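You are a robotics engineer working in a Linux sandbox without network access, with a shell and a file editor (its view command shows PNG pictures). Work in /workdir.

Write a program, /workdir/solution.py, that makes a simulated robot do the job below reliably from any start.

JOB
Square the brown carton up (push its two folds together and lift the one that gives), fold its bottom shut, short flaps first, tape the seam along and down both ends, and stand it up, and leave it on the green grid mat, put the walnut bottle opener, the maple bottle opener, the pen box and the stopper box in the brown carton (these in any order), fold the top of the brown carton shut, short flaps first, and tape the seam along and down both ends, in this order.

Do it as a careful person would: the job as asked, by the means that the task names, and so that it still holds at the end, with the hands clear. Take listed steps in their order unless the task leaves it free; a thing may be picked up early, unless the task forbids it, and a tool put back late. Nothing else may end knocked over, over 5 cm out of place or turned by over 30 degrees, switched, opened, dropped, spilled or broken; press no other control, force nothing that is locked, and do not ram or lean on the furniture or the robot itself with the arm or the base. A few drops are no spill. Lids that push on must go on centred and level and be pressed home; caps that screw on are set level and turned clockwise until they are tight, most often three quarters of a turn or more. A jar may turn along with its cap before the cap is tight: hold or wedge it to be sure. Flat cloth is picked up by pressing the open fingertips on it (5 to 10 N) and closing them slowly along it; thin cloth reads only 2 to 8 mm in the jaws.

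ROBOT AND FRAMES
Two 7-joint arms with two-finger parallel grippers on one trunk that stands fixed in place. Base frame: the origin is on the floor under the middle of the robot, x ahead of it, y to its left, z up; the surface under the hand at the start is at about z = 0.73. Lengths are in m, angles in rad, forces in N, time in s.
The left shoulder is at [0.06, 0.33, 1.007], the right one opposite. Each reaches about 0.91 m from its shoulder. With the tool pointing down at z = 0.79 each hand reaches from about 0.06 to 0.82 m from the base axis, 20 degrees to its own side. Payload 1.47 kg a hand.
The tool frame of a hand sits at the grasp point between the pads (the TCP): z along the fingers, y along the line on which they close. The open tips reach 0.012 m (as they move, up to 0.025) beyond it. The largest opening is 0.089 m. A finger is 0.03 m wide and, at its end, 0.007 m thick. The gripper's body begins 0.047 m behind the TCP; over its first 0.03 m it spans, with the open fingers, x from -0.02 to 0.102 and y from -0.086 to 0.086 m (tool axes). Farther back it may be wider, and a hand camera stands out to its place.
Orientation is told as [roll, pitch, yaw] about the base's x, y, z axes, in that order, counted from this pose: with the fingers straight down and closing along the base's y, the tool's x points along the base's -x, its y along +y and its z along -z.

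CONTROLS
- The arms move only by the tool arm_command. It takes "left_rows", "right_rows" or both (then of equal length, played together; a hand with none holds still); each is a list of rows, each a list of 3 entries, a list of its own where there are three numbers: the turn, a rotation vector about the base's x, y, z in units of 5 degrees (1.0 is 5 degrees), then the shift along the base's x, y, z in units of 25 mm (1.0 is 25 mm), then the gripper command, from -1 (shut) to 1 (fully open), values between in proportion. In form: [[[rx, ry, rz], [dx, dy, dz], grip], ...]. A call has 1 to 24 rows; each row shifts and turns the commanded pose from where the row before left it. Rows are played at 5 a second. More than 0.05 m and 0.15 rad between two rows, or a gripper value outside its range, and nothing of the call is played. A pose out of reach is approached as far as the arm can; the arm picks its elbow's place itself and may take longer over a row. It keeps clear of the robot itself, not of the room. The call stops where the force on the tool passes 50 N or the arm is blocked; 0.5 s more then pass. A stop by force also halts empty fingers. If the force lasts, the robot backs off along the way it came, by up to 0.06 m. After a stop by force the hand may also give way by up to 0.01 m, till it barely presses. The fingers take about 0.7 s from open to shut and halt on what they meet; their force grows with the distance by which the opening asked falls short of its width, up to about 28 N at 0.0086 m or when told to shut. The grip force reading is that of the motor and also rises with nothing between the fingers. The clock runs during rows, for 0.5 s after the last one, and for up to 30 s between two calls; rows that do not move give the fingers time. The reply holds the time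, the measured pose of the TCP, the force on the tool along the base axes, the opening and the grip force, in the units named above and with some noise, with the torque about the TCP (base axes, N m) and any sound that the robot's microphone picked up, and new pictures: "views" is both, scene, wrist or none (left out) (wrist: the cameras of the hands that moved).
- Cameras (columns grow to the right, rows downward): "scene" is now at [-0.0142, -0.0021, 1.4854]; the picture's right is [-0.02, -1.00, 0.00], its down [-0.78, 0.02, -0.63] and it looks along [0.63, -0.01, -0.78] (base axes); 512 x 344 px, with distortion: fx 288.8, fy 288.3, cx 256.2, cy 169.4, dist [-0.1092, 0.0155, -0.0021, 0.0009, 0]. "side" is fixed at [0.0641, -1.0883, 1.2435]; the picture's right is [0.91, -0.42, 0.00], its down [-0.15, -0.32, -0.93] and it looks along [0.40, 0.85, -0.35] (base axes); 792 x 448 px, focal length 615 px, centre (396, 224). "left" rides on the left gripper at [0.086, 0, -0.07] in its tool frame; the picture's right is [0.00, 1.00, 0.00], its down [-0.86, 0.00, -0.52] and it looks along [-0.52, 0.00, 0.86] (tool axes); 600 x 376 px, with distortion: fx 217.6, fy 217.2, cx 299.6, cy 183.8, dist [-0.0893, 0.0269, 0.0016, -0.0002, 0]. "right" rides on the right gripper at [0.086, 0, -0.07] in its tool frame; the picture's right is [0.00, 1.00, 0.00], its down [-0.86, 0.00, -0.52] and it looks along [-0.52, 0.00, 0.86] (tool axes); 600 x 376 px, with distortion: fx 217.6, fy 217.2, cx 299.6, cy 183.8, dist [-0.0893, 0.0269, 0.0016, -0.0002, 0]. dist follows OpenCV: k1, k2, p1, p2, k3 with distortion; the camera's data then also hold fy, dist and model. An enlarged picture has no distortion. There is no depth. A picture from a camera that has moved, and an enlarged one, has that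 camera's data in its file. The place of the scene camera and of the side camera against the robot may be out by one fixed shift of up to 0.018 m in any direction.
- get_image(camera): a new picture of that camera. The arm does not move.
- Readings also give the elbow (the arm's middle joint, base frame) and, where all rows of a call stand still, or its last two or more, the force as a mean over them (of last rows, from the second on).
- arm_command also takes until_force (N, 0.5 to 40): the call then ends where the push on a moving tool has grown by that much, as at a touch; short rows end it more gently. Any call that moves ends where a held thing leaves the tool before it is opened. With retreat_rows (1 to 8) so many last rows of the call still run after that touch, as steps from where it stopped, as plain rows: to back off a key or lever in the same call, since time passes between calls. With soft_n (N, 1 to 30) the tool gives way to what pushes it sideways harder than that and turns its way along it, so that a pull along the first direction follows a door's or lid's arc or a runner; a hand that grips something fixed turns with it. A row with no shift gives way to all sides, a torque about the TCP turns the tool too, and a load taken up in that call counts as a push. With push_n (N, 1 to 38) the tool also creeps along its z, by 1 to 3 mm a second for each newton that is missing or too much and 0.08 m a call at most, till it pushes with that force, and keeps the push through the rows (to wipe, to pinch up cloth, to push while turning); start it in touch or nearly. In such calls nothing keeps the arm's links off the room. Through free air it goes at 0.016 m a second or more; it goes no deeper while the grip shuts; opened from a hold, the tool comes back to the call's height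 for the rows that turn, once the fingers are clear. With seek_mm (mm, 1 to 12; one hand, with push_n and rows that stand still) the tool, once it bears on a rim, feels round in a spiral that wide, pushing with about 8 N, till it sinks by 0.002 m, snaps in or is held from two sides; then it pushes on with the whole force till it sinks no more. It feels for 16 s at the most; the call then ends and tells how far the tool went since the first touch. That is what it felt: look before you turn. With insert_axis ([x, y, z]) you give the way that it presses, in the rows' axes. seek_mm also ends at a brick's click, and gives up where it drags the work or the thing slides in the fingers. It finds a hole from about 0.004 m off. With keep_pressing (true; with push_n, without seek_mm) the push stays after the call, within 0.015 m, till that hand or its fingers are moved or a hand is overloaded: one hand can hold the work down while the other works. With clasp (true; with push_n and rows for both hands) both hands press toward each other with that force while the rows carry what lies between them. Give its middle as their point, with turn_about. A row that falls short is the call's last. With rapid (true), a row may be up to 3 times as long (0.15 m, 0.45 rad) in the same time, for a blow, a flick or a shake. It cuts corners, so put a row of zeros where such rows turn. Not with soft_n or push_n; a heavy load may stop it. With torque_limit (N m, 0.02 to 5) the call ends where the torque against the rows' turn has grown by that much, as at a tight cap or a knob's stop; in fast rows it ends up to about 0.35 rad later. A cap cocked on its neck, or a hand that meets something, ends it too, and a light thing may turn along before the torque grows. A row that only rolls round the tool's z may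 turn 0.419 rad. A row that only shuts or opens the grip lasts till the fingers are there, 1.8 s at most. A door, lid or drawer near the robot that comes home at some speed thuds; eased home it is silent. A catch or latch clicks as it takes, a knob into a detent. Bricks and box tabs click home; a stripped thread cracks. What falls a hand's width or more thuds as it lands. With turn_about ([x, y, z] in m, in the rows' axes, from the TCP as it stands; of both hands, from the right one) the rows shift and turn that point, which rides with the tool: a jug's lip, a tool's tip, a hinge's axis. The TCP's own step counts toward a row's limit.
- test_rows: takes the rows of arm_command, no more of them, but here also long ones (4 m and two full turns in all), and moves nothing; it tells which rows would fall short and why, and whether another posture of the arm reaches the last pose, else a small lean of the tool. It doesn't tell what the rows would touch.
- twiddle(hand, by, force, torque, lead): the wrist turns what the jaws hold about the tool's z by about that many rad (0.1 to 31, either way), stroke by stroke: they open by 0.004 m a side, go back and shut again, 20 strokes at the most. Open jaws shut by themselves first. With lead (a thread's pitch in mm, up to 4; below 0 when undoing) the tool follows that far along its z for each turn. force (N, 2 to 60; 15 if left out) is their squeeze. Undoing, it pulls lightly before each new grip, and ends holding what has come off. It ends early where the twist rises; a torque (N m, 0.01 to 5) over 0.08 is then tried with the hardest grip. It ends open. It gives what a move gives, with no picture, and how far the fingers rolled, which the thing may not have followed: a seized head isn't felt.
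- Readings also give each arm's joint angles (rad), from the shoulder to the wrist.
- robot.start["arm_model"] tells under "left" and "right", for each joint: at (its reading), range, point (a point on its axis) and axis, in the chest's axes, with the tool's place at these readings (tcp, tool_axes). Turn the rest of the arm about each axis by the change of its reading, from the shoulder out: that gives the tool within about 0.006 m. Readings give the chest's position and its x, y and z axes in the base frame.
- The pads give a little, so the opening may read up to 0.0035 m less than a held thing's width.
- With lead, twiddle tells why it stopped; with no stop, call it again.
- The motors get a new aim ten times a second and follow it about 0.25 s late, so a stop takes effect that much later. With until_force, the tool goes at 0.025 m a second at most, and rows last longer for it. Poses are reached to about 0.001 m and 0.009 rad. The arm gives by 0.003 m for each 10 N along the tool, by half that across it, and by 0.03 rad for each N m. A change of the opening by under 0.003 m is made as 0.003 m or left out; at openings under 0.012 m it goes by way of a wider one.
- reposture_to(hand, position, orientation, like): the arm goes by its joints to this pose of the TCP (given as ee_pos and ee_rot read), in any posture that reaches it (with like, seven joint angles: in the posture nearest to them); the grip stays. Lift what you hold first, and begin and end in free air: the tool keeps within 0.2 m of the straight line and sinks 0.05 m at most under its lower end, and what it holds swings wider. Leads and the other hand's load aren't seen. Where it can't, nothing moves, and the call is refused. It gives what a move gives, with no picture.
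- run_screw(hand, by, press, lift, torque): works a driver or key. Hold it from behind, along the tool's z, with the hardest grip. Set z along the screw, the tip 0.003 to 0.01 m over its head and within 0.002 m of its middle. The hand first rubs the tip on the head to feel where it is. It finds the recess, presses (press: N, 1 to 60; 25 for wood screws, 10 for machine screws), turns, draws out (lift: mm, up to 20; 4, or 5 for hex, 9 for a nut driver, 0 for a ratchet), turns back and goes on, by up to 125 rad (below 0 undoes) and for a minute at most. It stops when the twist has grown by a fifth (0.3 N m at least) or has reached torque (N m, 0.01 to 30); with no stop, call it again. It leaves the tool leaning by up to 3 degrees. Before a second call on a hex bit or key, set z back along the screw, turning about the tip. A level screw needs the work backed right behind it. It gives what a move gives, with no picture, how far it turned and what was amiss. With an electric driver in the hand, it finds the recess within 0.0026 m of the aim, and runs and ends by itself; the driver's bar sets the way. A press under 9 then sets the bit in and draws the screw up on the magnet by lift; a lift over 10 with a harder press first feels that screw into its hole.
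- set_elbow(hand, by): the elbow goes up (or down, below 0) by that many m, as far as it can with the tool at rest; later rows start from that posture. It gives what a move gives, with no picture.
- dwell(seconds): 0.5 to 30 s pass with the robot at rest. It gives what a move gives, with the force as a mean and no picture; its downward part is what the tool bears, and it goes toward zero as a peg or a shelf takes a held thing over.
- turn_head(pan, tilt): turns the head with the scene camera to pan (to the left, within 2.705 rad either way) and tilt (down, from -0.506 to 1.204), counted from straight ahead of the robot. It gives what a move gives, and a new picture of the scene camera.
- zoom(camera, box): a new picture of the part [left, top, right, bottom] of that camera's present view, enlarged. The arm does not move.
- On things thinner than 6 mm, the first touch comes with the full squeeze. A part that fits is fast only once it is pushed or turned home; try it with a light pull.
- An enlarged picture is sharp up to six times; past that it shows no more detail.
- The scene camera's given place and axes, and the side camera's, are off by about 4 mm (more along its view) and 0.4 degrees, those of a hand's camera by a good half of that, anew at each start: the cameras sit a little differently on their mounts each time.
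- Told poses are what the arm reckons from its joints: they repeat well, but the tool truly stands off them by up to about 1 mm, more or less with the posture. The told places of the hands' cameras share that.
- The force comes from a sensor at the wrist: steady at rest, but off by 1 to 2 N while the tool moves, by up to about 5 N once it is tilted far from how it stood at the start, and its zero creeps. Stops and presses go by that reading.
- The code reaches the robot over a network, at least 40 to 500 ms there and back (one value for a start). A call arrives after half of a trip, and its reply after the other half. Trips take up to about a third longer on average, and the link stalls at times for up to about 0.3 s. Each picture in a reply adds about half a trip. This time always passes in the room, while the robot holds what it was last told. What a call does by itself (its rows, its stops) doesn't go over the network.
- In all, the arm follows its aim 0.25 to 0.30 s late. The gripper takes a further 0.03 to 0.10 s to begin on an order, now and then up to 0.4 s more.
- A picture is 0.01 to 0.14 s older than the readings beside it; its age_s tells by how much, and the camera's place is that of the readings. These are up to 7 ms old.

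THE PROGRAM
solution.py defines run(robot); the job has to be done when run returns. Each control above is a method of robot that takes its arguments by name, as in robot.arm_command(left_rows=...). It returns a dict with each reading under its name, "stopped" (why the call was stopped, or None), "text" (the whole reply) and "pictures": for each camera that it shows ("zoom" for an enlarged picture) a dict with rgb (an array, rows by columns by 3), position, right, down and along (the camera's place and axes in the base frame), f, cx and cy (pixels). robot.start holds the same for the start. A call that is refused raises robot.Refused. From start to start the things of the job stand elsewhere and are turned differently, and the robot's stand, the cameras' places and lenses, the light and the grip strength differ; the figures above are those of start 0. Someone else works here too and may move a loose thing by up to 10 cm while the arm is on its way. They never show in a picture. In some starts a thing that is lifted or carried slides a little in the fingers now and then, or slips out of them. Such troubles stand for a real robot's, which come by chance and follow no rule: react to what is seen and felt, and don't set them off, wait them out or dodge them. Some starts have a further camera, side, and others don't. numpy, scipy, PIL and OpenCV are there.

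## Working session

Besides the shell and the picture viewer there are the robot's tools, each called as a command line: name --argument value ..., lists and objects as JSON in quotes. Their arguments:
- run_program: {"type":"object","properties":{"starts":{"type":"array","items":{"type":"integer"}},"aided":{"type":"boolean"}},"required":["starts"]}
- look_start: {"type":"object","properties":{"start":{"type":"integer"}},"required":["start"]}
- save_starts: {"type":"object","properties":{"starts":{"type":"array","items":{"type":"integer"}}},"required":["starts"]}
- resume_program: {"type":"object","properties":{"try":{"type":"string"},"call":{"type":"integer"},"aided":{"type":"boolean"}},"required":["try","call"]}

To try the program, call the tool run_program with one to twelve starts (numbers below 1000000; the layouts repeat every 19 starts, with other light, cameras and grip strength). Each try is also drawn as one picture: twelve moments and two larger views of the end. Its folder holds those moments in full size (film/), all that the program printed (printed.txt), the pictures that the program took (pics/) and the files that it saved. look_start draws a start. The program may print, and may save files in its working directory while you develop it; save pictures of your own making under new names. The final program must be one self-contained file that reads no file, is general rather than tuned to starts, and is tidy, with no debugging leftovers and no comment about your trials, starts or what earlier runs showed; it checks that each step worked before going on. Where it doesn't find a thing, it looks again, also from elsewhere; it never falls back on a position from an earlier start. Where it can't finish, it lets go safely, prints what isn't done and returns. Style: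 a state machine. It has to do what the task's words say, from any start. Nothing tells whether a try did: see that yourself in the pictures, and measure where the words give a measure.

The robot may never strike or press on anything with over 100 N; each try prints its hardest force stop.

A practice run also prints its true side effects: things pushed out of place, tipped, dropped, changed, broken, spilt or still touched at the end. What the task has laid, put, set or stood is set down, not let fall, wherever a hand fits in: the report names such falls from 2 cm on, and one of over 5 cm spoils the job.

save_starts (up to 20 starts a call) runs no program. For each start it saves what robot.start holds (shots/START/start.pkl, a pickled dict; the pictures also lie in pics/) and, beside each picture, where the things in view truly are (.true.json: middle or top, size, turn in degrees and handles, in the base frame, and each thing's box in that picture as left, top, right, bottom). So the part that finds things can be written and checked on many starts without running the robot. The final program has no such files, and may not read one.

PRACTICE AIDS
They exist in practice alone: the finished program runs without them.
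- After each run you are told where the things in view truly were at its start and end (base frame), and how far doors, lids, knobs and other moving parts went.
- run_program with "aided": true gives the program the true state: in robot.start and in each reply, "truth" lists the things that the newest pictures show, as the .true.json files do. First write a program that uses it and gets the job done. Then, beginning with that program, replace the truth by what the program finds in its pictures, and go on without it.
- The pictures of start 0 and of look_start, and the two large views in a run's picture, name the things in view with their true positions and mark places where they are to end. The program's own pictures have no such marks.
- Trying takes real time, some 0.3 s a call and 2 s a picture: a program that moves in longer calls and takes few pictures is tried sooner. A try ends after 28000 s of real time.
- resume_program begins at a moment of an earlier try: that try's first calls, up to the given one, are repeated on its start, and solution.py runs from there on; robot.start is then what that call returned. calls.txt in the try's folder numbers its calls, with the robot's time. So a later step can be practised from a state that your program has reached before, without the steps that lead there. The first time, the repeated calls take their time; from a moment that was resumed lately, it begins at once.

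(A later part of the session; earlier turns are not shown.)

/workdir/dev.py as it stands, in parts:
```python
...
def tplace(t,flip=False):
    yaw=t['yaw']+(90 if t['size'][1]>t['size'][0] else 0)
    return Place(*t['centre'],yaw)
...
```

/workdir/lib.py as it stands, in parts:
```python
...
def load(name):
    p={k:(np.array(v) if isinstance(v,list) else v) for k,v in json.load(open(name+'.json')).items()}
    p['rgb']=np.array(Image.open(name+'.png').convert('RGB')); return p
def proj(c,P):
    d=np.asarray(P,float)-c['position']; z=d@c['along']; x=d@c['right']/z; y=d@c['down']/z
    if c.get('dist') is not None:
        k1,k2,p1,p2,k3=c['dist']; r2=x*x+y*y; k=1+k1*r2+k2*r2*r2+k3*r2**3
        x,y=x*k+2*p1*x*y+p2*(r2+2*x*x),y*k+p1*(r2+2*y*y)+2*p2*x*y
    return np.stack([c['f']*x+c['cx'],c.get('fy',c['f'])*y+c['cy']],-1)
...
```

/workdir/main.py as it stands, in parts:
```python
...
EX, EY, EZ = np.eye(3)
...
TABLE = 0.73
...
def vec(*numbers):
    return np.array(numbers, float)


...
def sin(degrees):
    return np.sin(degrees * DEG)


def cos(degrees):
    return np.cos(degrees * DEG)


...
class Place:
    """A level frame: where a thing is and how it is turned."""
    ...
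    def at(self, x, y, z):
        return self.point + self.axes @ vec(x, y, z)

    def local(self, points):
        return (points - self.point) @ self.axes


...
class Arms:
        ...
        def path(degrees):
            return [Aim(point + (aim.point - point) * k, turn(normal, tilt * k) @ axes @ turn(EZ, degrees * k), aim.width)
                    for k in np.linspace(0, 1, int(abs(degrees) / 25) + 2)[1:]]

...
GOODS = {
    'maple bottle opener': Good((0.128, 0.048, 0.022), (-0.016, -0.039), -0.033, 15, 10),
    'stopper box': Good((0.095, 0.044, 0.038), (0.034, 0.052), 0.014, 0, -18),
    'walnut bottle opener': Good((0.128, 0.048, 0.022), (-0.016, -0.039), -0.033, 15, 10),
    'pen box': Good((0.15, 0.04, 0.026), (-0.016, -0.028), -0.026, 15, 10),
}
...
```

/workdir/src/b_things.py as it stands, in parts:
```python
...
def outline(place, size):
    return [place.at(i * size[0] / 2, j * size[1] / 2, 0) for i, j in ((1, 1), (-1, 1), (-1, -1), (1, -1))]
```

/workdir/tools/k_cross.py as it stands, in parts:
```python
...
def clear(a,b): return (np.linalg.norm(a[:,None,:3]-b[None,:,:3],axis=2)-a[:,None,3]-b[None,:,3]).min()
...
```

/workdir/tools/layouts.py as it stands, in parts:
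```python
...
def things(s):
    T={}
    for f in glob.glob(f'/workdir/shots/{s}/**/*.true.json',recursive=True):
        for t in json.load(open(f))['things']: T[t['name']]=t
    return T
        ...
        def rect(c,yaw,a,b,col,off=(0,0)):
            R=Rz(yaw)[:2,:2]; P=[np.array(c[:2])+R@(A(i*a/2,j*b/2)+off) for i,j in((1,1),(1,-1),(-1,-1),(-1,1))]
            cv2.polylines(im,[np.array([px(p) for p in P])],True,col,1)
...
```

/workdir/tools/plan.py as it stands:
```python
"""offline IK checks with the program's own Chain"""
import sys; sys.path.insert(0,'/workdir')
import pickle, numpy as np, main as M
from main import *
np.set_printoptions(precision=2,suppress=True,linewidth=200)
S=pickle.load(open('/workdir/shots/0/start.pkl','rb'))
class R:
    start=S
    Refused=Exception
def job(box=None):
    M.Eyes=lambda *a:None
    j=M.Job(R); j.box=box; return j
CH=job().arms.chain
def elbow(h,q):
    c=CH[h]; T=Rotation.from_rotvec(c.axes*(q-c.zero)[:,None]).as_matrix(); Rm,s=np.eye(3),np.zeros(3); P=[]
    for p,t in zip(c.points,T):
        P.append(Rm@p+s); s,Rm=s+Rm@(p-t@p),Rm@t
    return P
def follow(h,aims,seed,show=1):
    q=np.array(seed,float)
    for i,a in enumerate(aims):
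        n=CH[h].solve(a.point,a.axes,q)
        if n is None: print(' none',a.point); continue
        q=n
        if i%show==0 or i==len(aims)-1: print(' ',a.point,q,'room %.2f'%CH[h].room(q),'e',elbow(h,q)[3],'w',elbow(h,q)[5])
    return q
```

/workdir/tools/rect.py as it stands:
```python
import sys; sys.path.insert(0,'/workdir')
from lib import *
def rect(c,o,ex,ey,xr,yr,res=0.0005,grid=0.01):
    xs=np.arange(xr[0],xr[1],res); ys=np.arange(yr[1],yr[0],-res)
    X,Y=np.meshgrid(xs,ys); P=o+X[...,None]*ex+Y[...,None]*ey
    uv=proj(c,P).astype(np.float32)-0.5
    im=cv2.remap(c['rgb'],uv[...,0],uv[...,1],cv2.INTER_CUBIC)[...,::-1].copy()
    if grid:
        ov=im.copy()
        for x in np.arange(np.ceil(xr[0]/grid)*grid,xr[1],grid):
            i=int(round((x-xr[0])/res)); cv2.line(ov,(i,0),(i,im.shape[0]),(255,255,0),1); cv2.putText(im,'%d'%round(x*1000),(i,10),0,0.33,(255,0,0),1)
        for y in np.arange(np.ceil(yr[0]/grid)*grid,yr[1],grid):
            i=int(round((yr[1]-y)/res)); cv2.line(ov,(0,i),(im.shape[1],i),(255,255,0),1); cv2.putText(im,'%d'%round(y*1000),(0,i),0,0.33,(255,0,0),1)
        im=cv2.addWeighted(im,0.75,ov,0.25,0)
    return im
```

View /workdir/tmp/m.png

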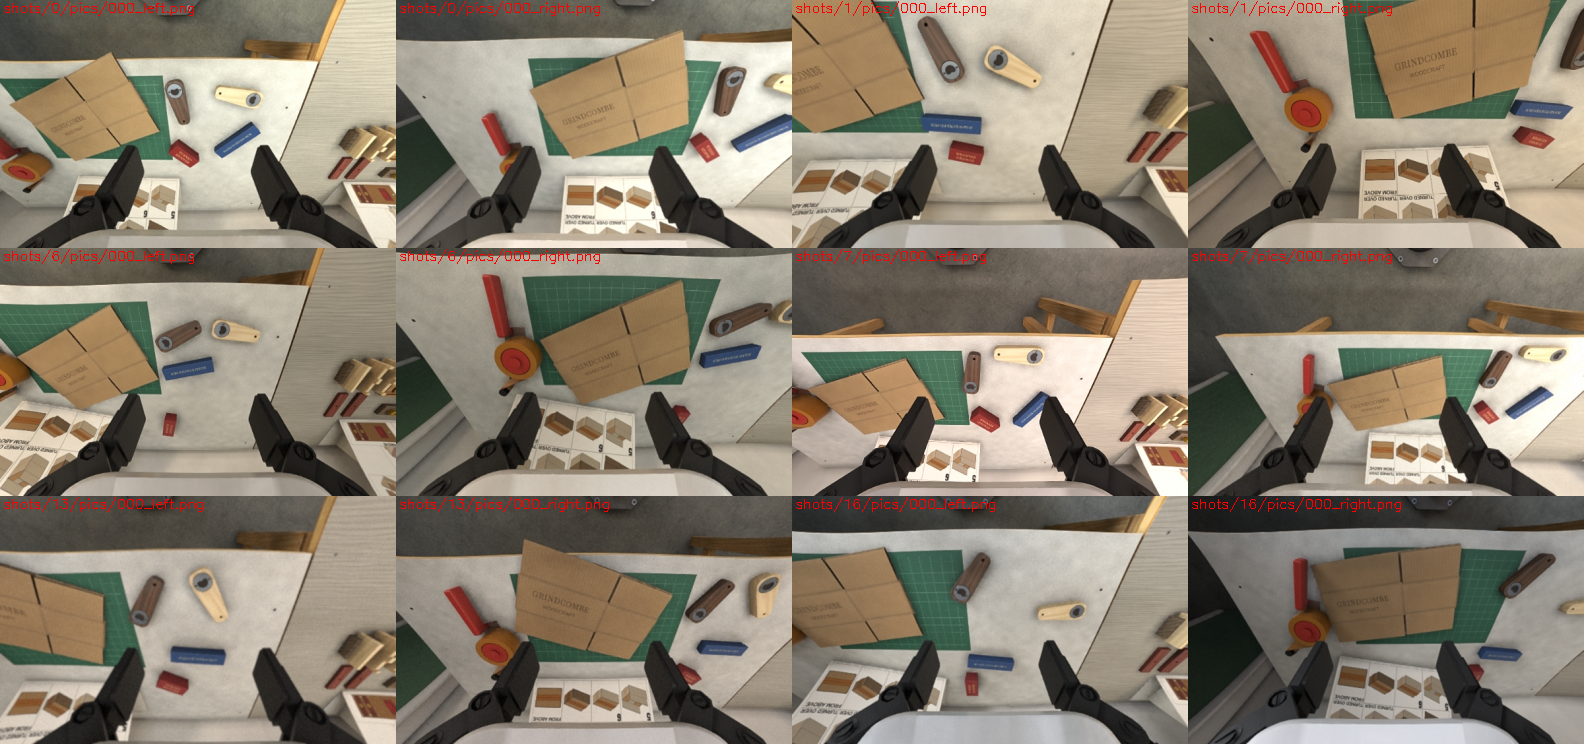

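```bash
cd /workdir && cat > tools/clear.py <<'EOF'
import sys; sys.path.insert(0,'/workdir/tools')
from layouts import things
from plan import *
from dev import tplace
def ring(c,r): return [c+r*vec(cos(a),sin(a),0) for a in range(0,360,15)]
def dense(P):
    P=np.array(P); return np.vstack([np.linspace(a,b,12) for a,b in zip(P,np.roll(P,1,0))])
def obst(T):
    O={n[:3]:dense(outline(tplace(T[n]),GOODS[n].size)) for n in GOODS}
    if 'red tape gun' in T:
        g=Place(*T['red tape gun']['centre'],T['red tape gun']['yaw'])
        O['gun']=np.vstack([ring(g.at(.036,.009,0),.054),ring(g.at(.141,-.051,0),.012),dense([g.at(x,y,0) for x,y in((-.153,-.028),(-.02,-.028),(-.02,-.006),(-.153,-.006))])])
    return O
def gap(pl,half,P):
    d=np.abs(pl.local(P)[:,:2])-half
    return (np.linalg.norm(np.maximum(d,0),axis=1)+np.minimum(d.max(1),0)).min()
if __name__=='__main__':
  for s in range(19):
    T=things(s); O=obst(T); t=T['brown carton']; f=Place(*t['centre'][:2],TABLE,t['yaw']+90); m=T['green grid mat']['top']
    L=Place(*f.at(0,0.11+0.024,0),f.yaw); R=Place(*f.at(0,-0.26-0.024,0),f.yaw); C=Place(*f.at(0,-0.075,0),f.yaw)
    gl=min((gap(L,(0.04,0.015),P),n) for n,P in O.items()); gr=min((gap(R,(0.05,0.015),P),n) for n,P in O.items())
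    edge=min(P[:,1].min() for n,P in O.items() if n!='gun')
    print(s,'mat',m[:2],'c',np.round(C.point[:2]-m[:2],3).tolist(),int(f.yaw),'L %.3f %s R %.3f %s'%(gl+gr),'edge %.3f'%edge,'gunleft %.3f'%O['gun'][:,1].max() if 'gun' in O else '', [T['red tape gun']['centre'][:2],T['red tape gun']['yaw']] if 'gun' in O else '')
EOF
tools/py tools/clear.py
```

```text
0 mat [0.588, -0.16] c [-0.029, -0.018] 21 L 0.035 wal R 0.403 sto edge 0.062  
1 mat [0.538, -0.21] c [-0.023, 0.028] 16 L 0.016 wal R 0.106 gun edge 0.014 gunleft -0.491 [[0.611, -0.561], 12.0]
2 mat [0.638, -0.26] c [0.0, 0.0] 0 L -0.005 sto R 0.407 sto edge -0.047  
3 mat [0.538, -0.11] c [0.02, 0.015] 22 L 0.007 wal R 0.387 sto edge 0.123  
4 mat [0.538, -0.06] c [0.0, 0.0] 0 L 0.017 pen R 0.434 pen edge 0.180  
5 mat [0.538, -0.21] c [0.0, -0.0] 0 L 0.024 wal R 0.437 wal edge 0.023  
6 mat [0.538, -0.21] c [0.039, 0.011] 23 L 0.016 wal R 0.012 gun edge -0.000 gunleft -0.420 [[0.538, -0.48], -4.0]
7 mat [0.638, -0.11] c [0.039, -0.07] 16 L 0.068 wal R -0.011 gun edge 0.105 gunleft -0.384 [[0.651, -0.436], -17.0]
8 mat [0.588, -0.16] c [-0.066, 0.01] 12 L 0.018 map R 0.365 wal edge 0.035  
9 mat [0.538, -0.26] c [0.002, -0.016] -4 L 0.021 pen R 0.439 pen edge -0.034  
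10 mat [0.488, -0.06] c [0.0, 0.0] 0 L -0.012 wal R 0.025 gun edge 0.152 gunleft -0.307 [[0.512, -0.373], 5.0]
11 mat [0.538, -0.06] c [0.0, 0.0] 0 L 0.017 wal R 0.435 wal edge 0.181  
12 mat [0.538, -0.26] c [0.0, 0.0] 0 L 0.017 pen R 0.025 gun edge -0.020 gunleft -0.507 [[0.562, -0.573], 5.0]
13 mat [0.588, -0.11] c [-0.045, -0.038] -20 L 0.050 wal R 0.441 wal edge 0.111  
14 mat [0.538, -0.21] c [0.052, -0.02] 3 L 0.017 wal R -0.010 gun edge 0.009 gunleft -0.416 [[0.572, -0.496], 30.0]
15 mat [0.588, -0.21] c [0.0, -0.0] 0 L 0.017 pen R 0.434 pen edge 0.030  
16 mat [0.538, -0.16] c [-0.014, -0.112] 8 L 0.075 wal R 0.493 wal edge 0.025  
17 mat [0.538, -0.21] c [0.007, -0.002] -10 L 0.037 sto R 0.405 sto edge -0.020  
18 mat [0.638, -0.16] c [-0.066, -0.095] 2 L 0.080 wal R 0.496 wal edge 0.036  
```

```bash
cd /workdir
cat > tools/cols.py <<'EOF'
import sys; sys.path.insert(0,'/workdir/tools')
from layouts import things
from plan import *
from dev import tplace
import lib
D={}
def med(c,P):
    u=lib.proj(c,np.array(P)).astype(int); H,W=c['rgb'].shape[:2]; k=(u[:,0]>0)&(u[:,1]>0)&(u[:,0]<W)&(u[:,1]<H*0.6)
    return np.median(c['rgb'][u[k,1],u[k,0]],0) if k.mean()>0.5 else None
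def grid(p,a,b,z,o=(0,0)): return [p.at(x+o[0],y+o[1],0)*(1,1,0)+z*EZ for x in np.linspace(-a,a,9) for y in np.linspace(-b,b,5)]
for s in range(19):
    T=things(s); S=pickle.load(open(f'/workdir/shots/{s}/start.pkl','rb')); m=Place(*T['green grid mat']['top'],0)
    for cam in('left','right'):
        c=S['pictures'][cam]; w=med(c,grid(m,.12,.3,.73,(0,.45))+grid(m,.12,.05,.73,(0,-.3)) if cam=='left' else grid(m,.12,.02,.73,(0,.25))+grid(m,.12,.02,.73,(0,-.25)))
        if w is None: continue
        t=T['brown carton']; f=Place(*t['centre'],t['yaw']+90)
        R={'carton':grid(f,.1,.15,.737,(0,-.075)),'table':None}
        for n in GOODS: R[n[:5]]=grid(tplace(T[n]),GOODS[n].size[0]*.4,.012,.73+GOODS[n].size[2])
        if 'red tape gun' in T:
            g=Place(*T['red tape gun']['centre'],T['red tape gun']['yaw']); R['handle']=grid(g,.04,.004,.775,(-.09,-.017)); R['roll']=[g.at(.036+.045*cos(a),.009+.045*sin(a),.024) for a in range(0,360,10)]
        for n,P in R.items():
            v=w if P is None else med(c,P)
            if v is not None: r=np.log((v+1)/(w+1)) if P is not None else np.log(v/200); D.setdefault(n,[]).append([r[0]-r[1],r[1]-r[2],r[1]])
        rgb=c['rgb'].astype(float); r=np.log((rgb+1)/(w+1)); k=(r[...,0]-r[...,1]<-0.3)&(r[...,1]-r[...,2]>0.03); k[:40]=0
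        if k.sum()>500: v=np.median(r[k],0); D.setdefault('mat',[]).append([v[0]-v[1],v[1]-v[2],v[1]])
for n,v in D.items(): print(n,len(v),*[np.percentile(v,p,axis=0) for p in(5,50,95)])
EOF
tools/py tools/cols.py
```

```text
carton 29 [ 0.0207  0.0748 -0.3643] [ 0.1813  0.2864 -0.2397] [0.2232 0.327  0.0549]
table 30 [ 0.0057  0.007  -0.7507] [ 0.0604  0.0848 -0.3623] [ 0.2093  0.2469 -0.0514]
maple 26 [-0.0799  0.0745  0.0919] [0.0904 0.1807 0.2386] [0.1296 0.2288 0.6222]
walnu 28 [ 0.0332 -0.0375 -0.8255] [ 0.1637  0.132  -0.62  ] [ 0.238   0.1873 -0.258 ]
pen b 20 [-0.506  -0.5603 -0.7905] [-0.2957 -0.4451 -0.6658] [-0.2317 -0.4074 -0.4998]
mat 30 [-0.629   0.0715 -0.9435] [-0.5026  0.1503 -0.5863] [-0.4089  0.2041 -0.3279]
stopp 5 [ 0.6825 -0.0262 -0.9202] [ 0.7615  0.0909 -0.7399] [ 0.7861  0.1137 -0.6127]
handle 6 [ 0.9651  0.0153 -1.2869] [ 1.0057  0.1422 -0.9958] [ 1.115   0.1729 -0.8363]
roll 5 [ 0.2978  0.8354 -0.6442] [ 0.4253  0.8524 -0.4055] [ 0.4493  0.9337 -0.2696]
```

```bash
cd /workdir && cat > tools/warm.py <<'EOF'
import pickle,numpy as np,cv2
ims=[]
for s,cam in((16,'left'),(7,'left'),(13,'left')):
    rgb=pickle.load(open(f'/workdir/shots/{s}/start.pkl','rb'))['pictures'][cam]['rgb']
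    L=np.log(cv2.GaussianBlur(rgb.astype(np.float32),(0,0),0.8)+6); a=L[...,0]-L[...,1]; b=L[...,1]-L[...,2]
    k=(abs(a)<.15)&(abs(b)<.2); k&=L[...,1]>np.median(L[...,1][k]); w=np.median(L[k],0); L-=w; a=L[...,0]-L[...,1]; b=L[...,1]-L[...,2]
    f=lambda v,lo,hi:cv2.applyColorMap(np.uint8(np.clip((v-lo)/(hi-lo),0,1)*255),cv2.COLORMAP_TURBO)
    ims.append(np.hstack([x[30:300,120:520] for x in(rgb[...,::-1],f(a,-.1,.4),f(b,-.1,.4),f(L[...,1],-1.5,.5))])); print(np.exp(w))
cv2.imwrite('/workdir/tmp/m.png',np.vstack(ims))
EOF
rm -f tmp/m.png; python3 tools/warm.py
```

```text
[190.95567 187.75357 180.80122]
[231.11853 210.2708  190.91225]
[195.42133 186.23491 173.37857]
```

View /workdir/tmp/m.png

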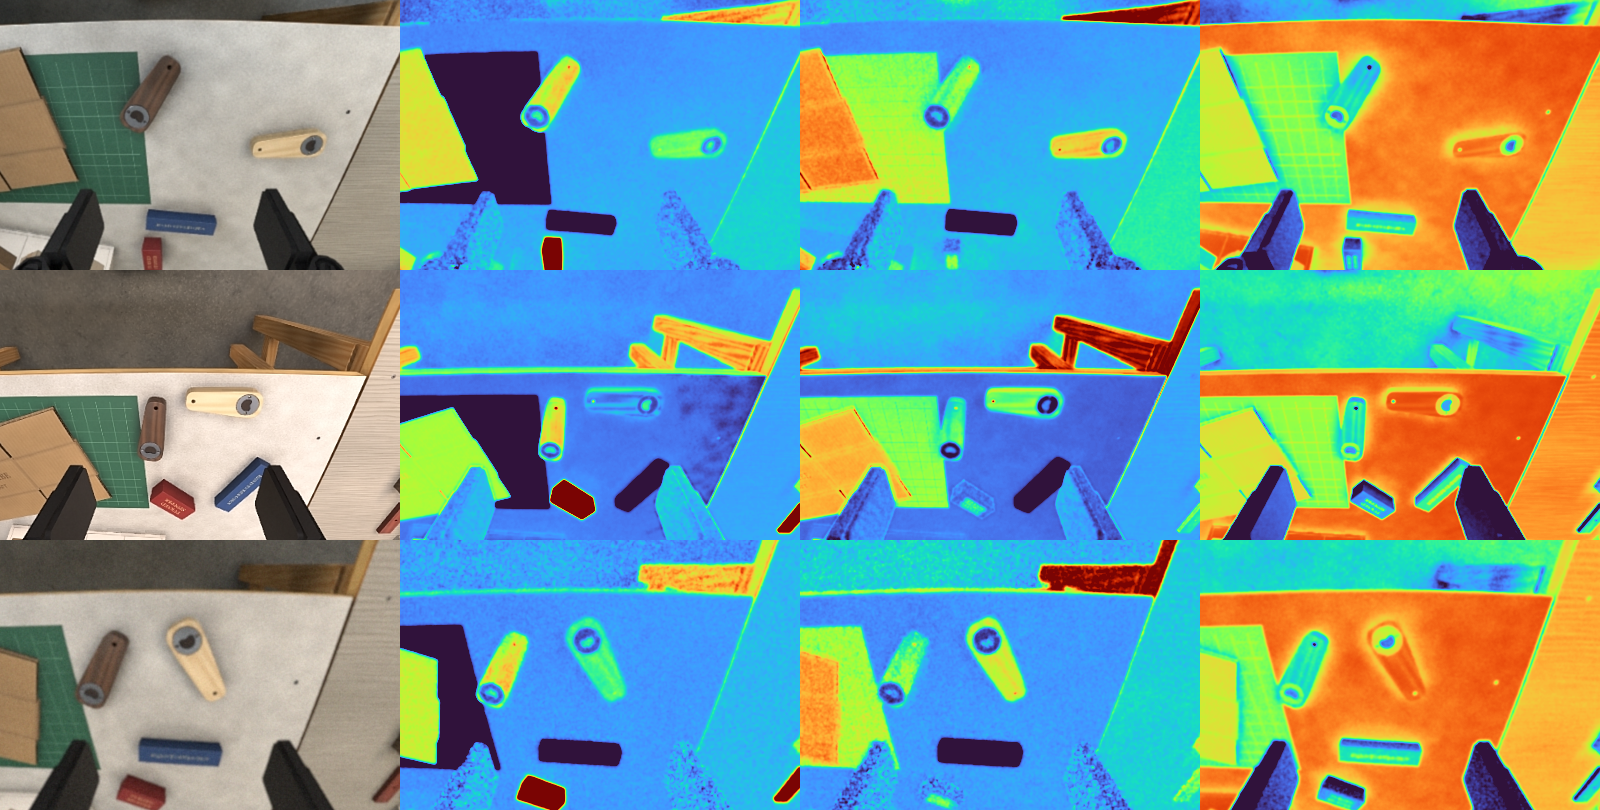

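```bash
cd /workdir && cat > tmp/r.py <<'EOF'
import sys; sys.path.insert(0,'/workdir/tools')
from layouts import things
from plan import *
from dev import tplace
from rect import rect
ims=[]
for s,cam,n in((1,'left','maple bottle opener'),(1,'left','walnut bottle opener')):
    T=things(s); c=pickle.load(open(f'/workdir/shots/{s}/start.pkl','rb'))['pictures'][cam]; p=tplace(T[n]); print(c['position'],T[n]['centre'],T[n]['yaw'])
    ims.append(rect(c,p.at(0,0,.011),p.ex,p.ey,(-.09,.09),(-.04,.04),0.0003,0.01)[:266,:600])
T=things(6); c=pickle.load(open(f'/workdir/shots/6/start.pkl','rb'))['pictures']['right']; p=Place(*T['red tape gun']['centre'],T['red tape gun']['yaw']); print(c['position'],T['red tape gun'])
g=rect(c,p.at(0,0,.024),p.ex,p.ey,(-.18,.18),(-.12,.09),0.0004,0.02)
a=np.vstack(ims); g=cv2.resize(g,(900,a.shape[0])); cv2.imwrite('/workdir/tmp/m.png',np.hstack([a,g]))
EOF
rm -f tmp/m.png; tools/py tmp/r.py
```

```text
[0.4535 0.1845 1.0534] [0.51, 0.238, 0.741] 153.0
[0.4535 0.1845 1.0534] [0.477, 0.09, 0.741] -67.0
[ 0.4087 -0.276   1.0926] {'name': 'red tape gun', 'centre': [0.538, -0.48, 0.759], 'size': [0.307, 0.125, 0.058], 'yaw': -4.0, 'tilt': 0, 'foot_top_z': [0.73, 0.788], 'handles': [[0.443, -0.491, 0.759]], 'box': [-13, 147, 46, 237]}
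```

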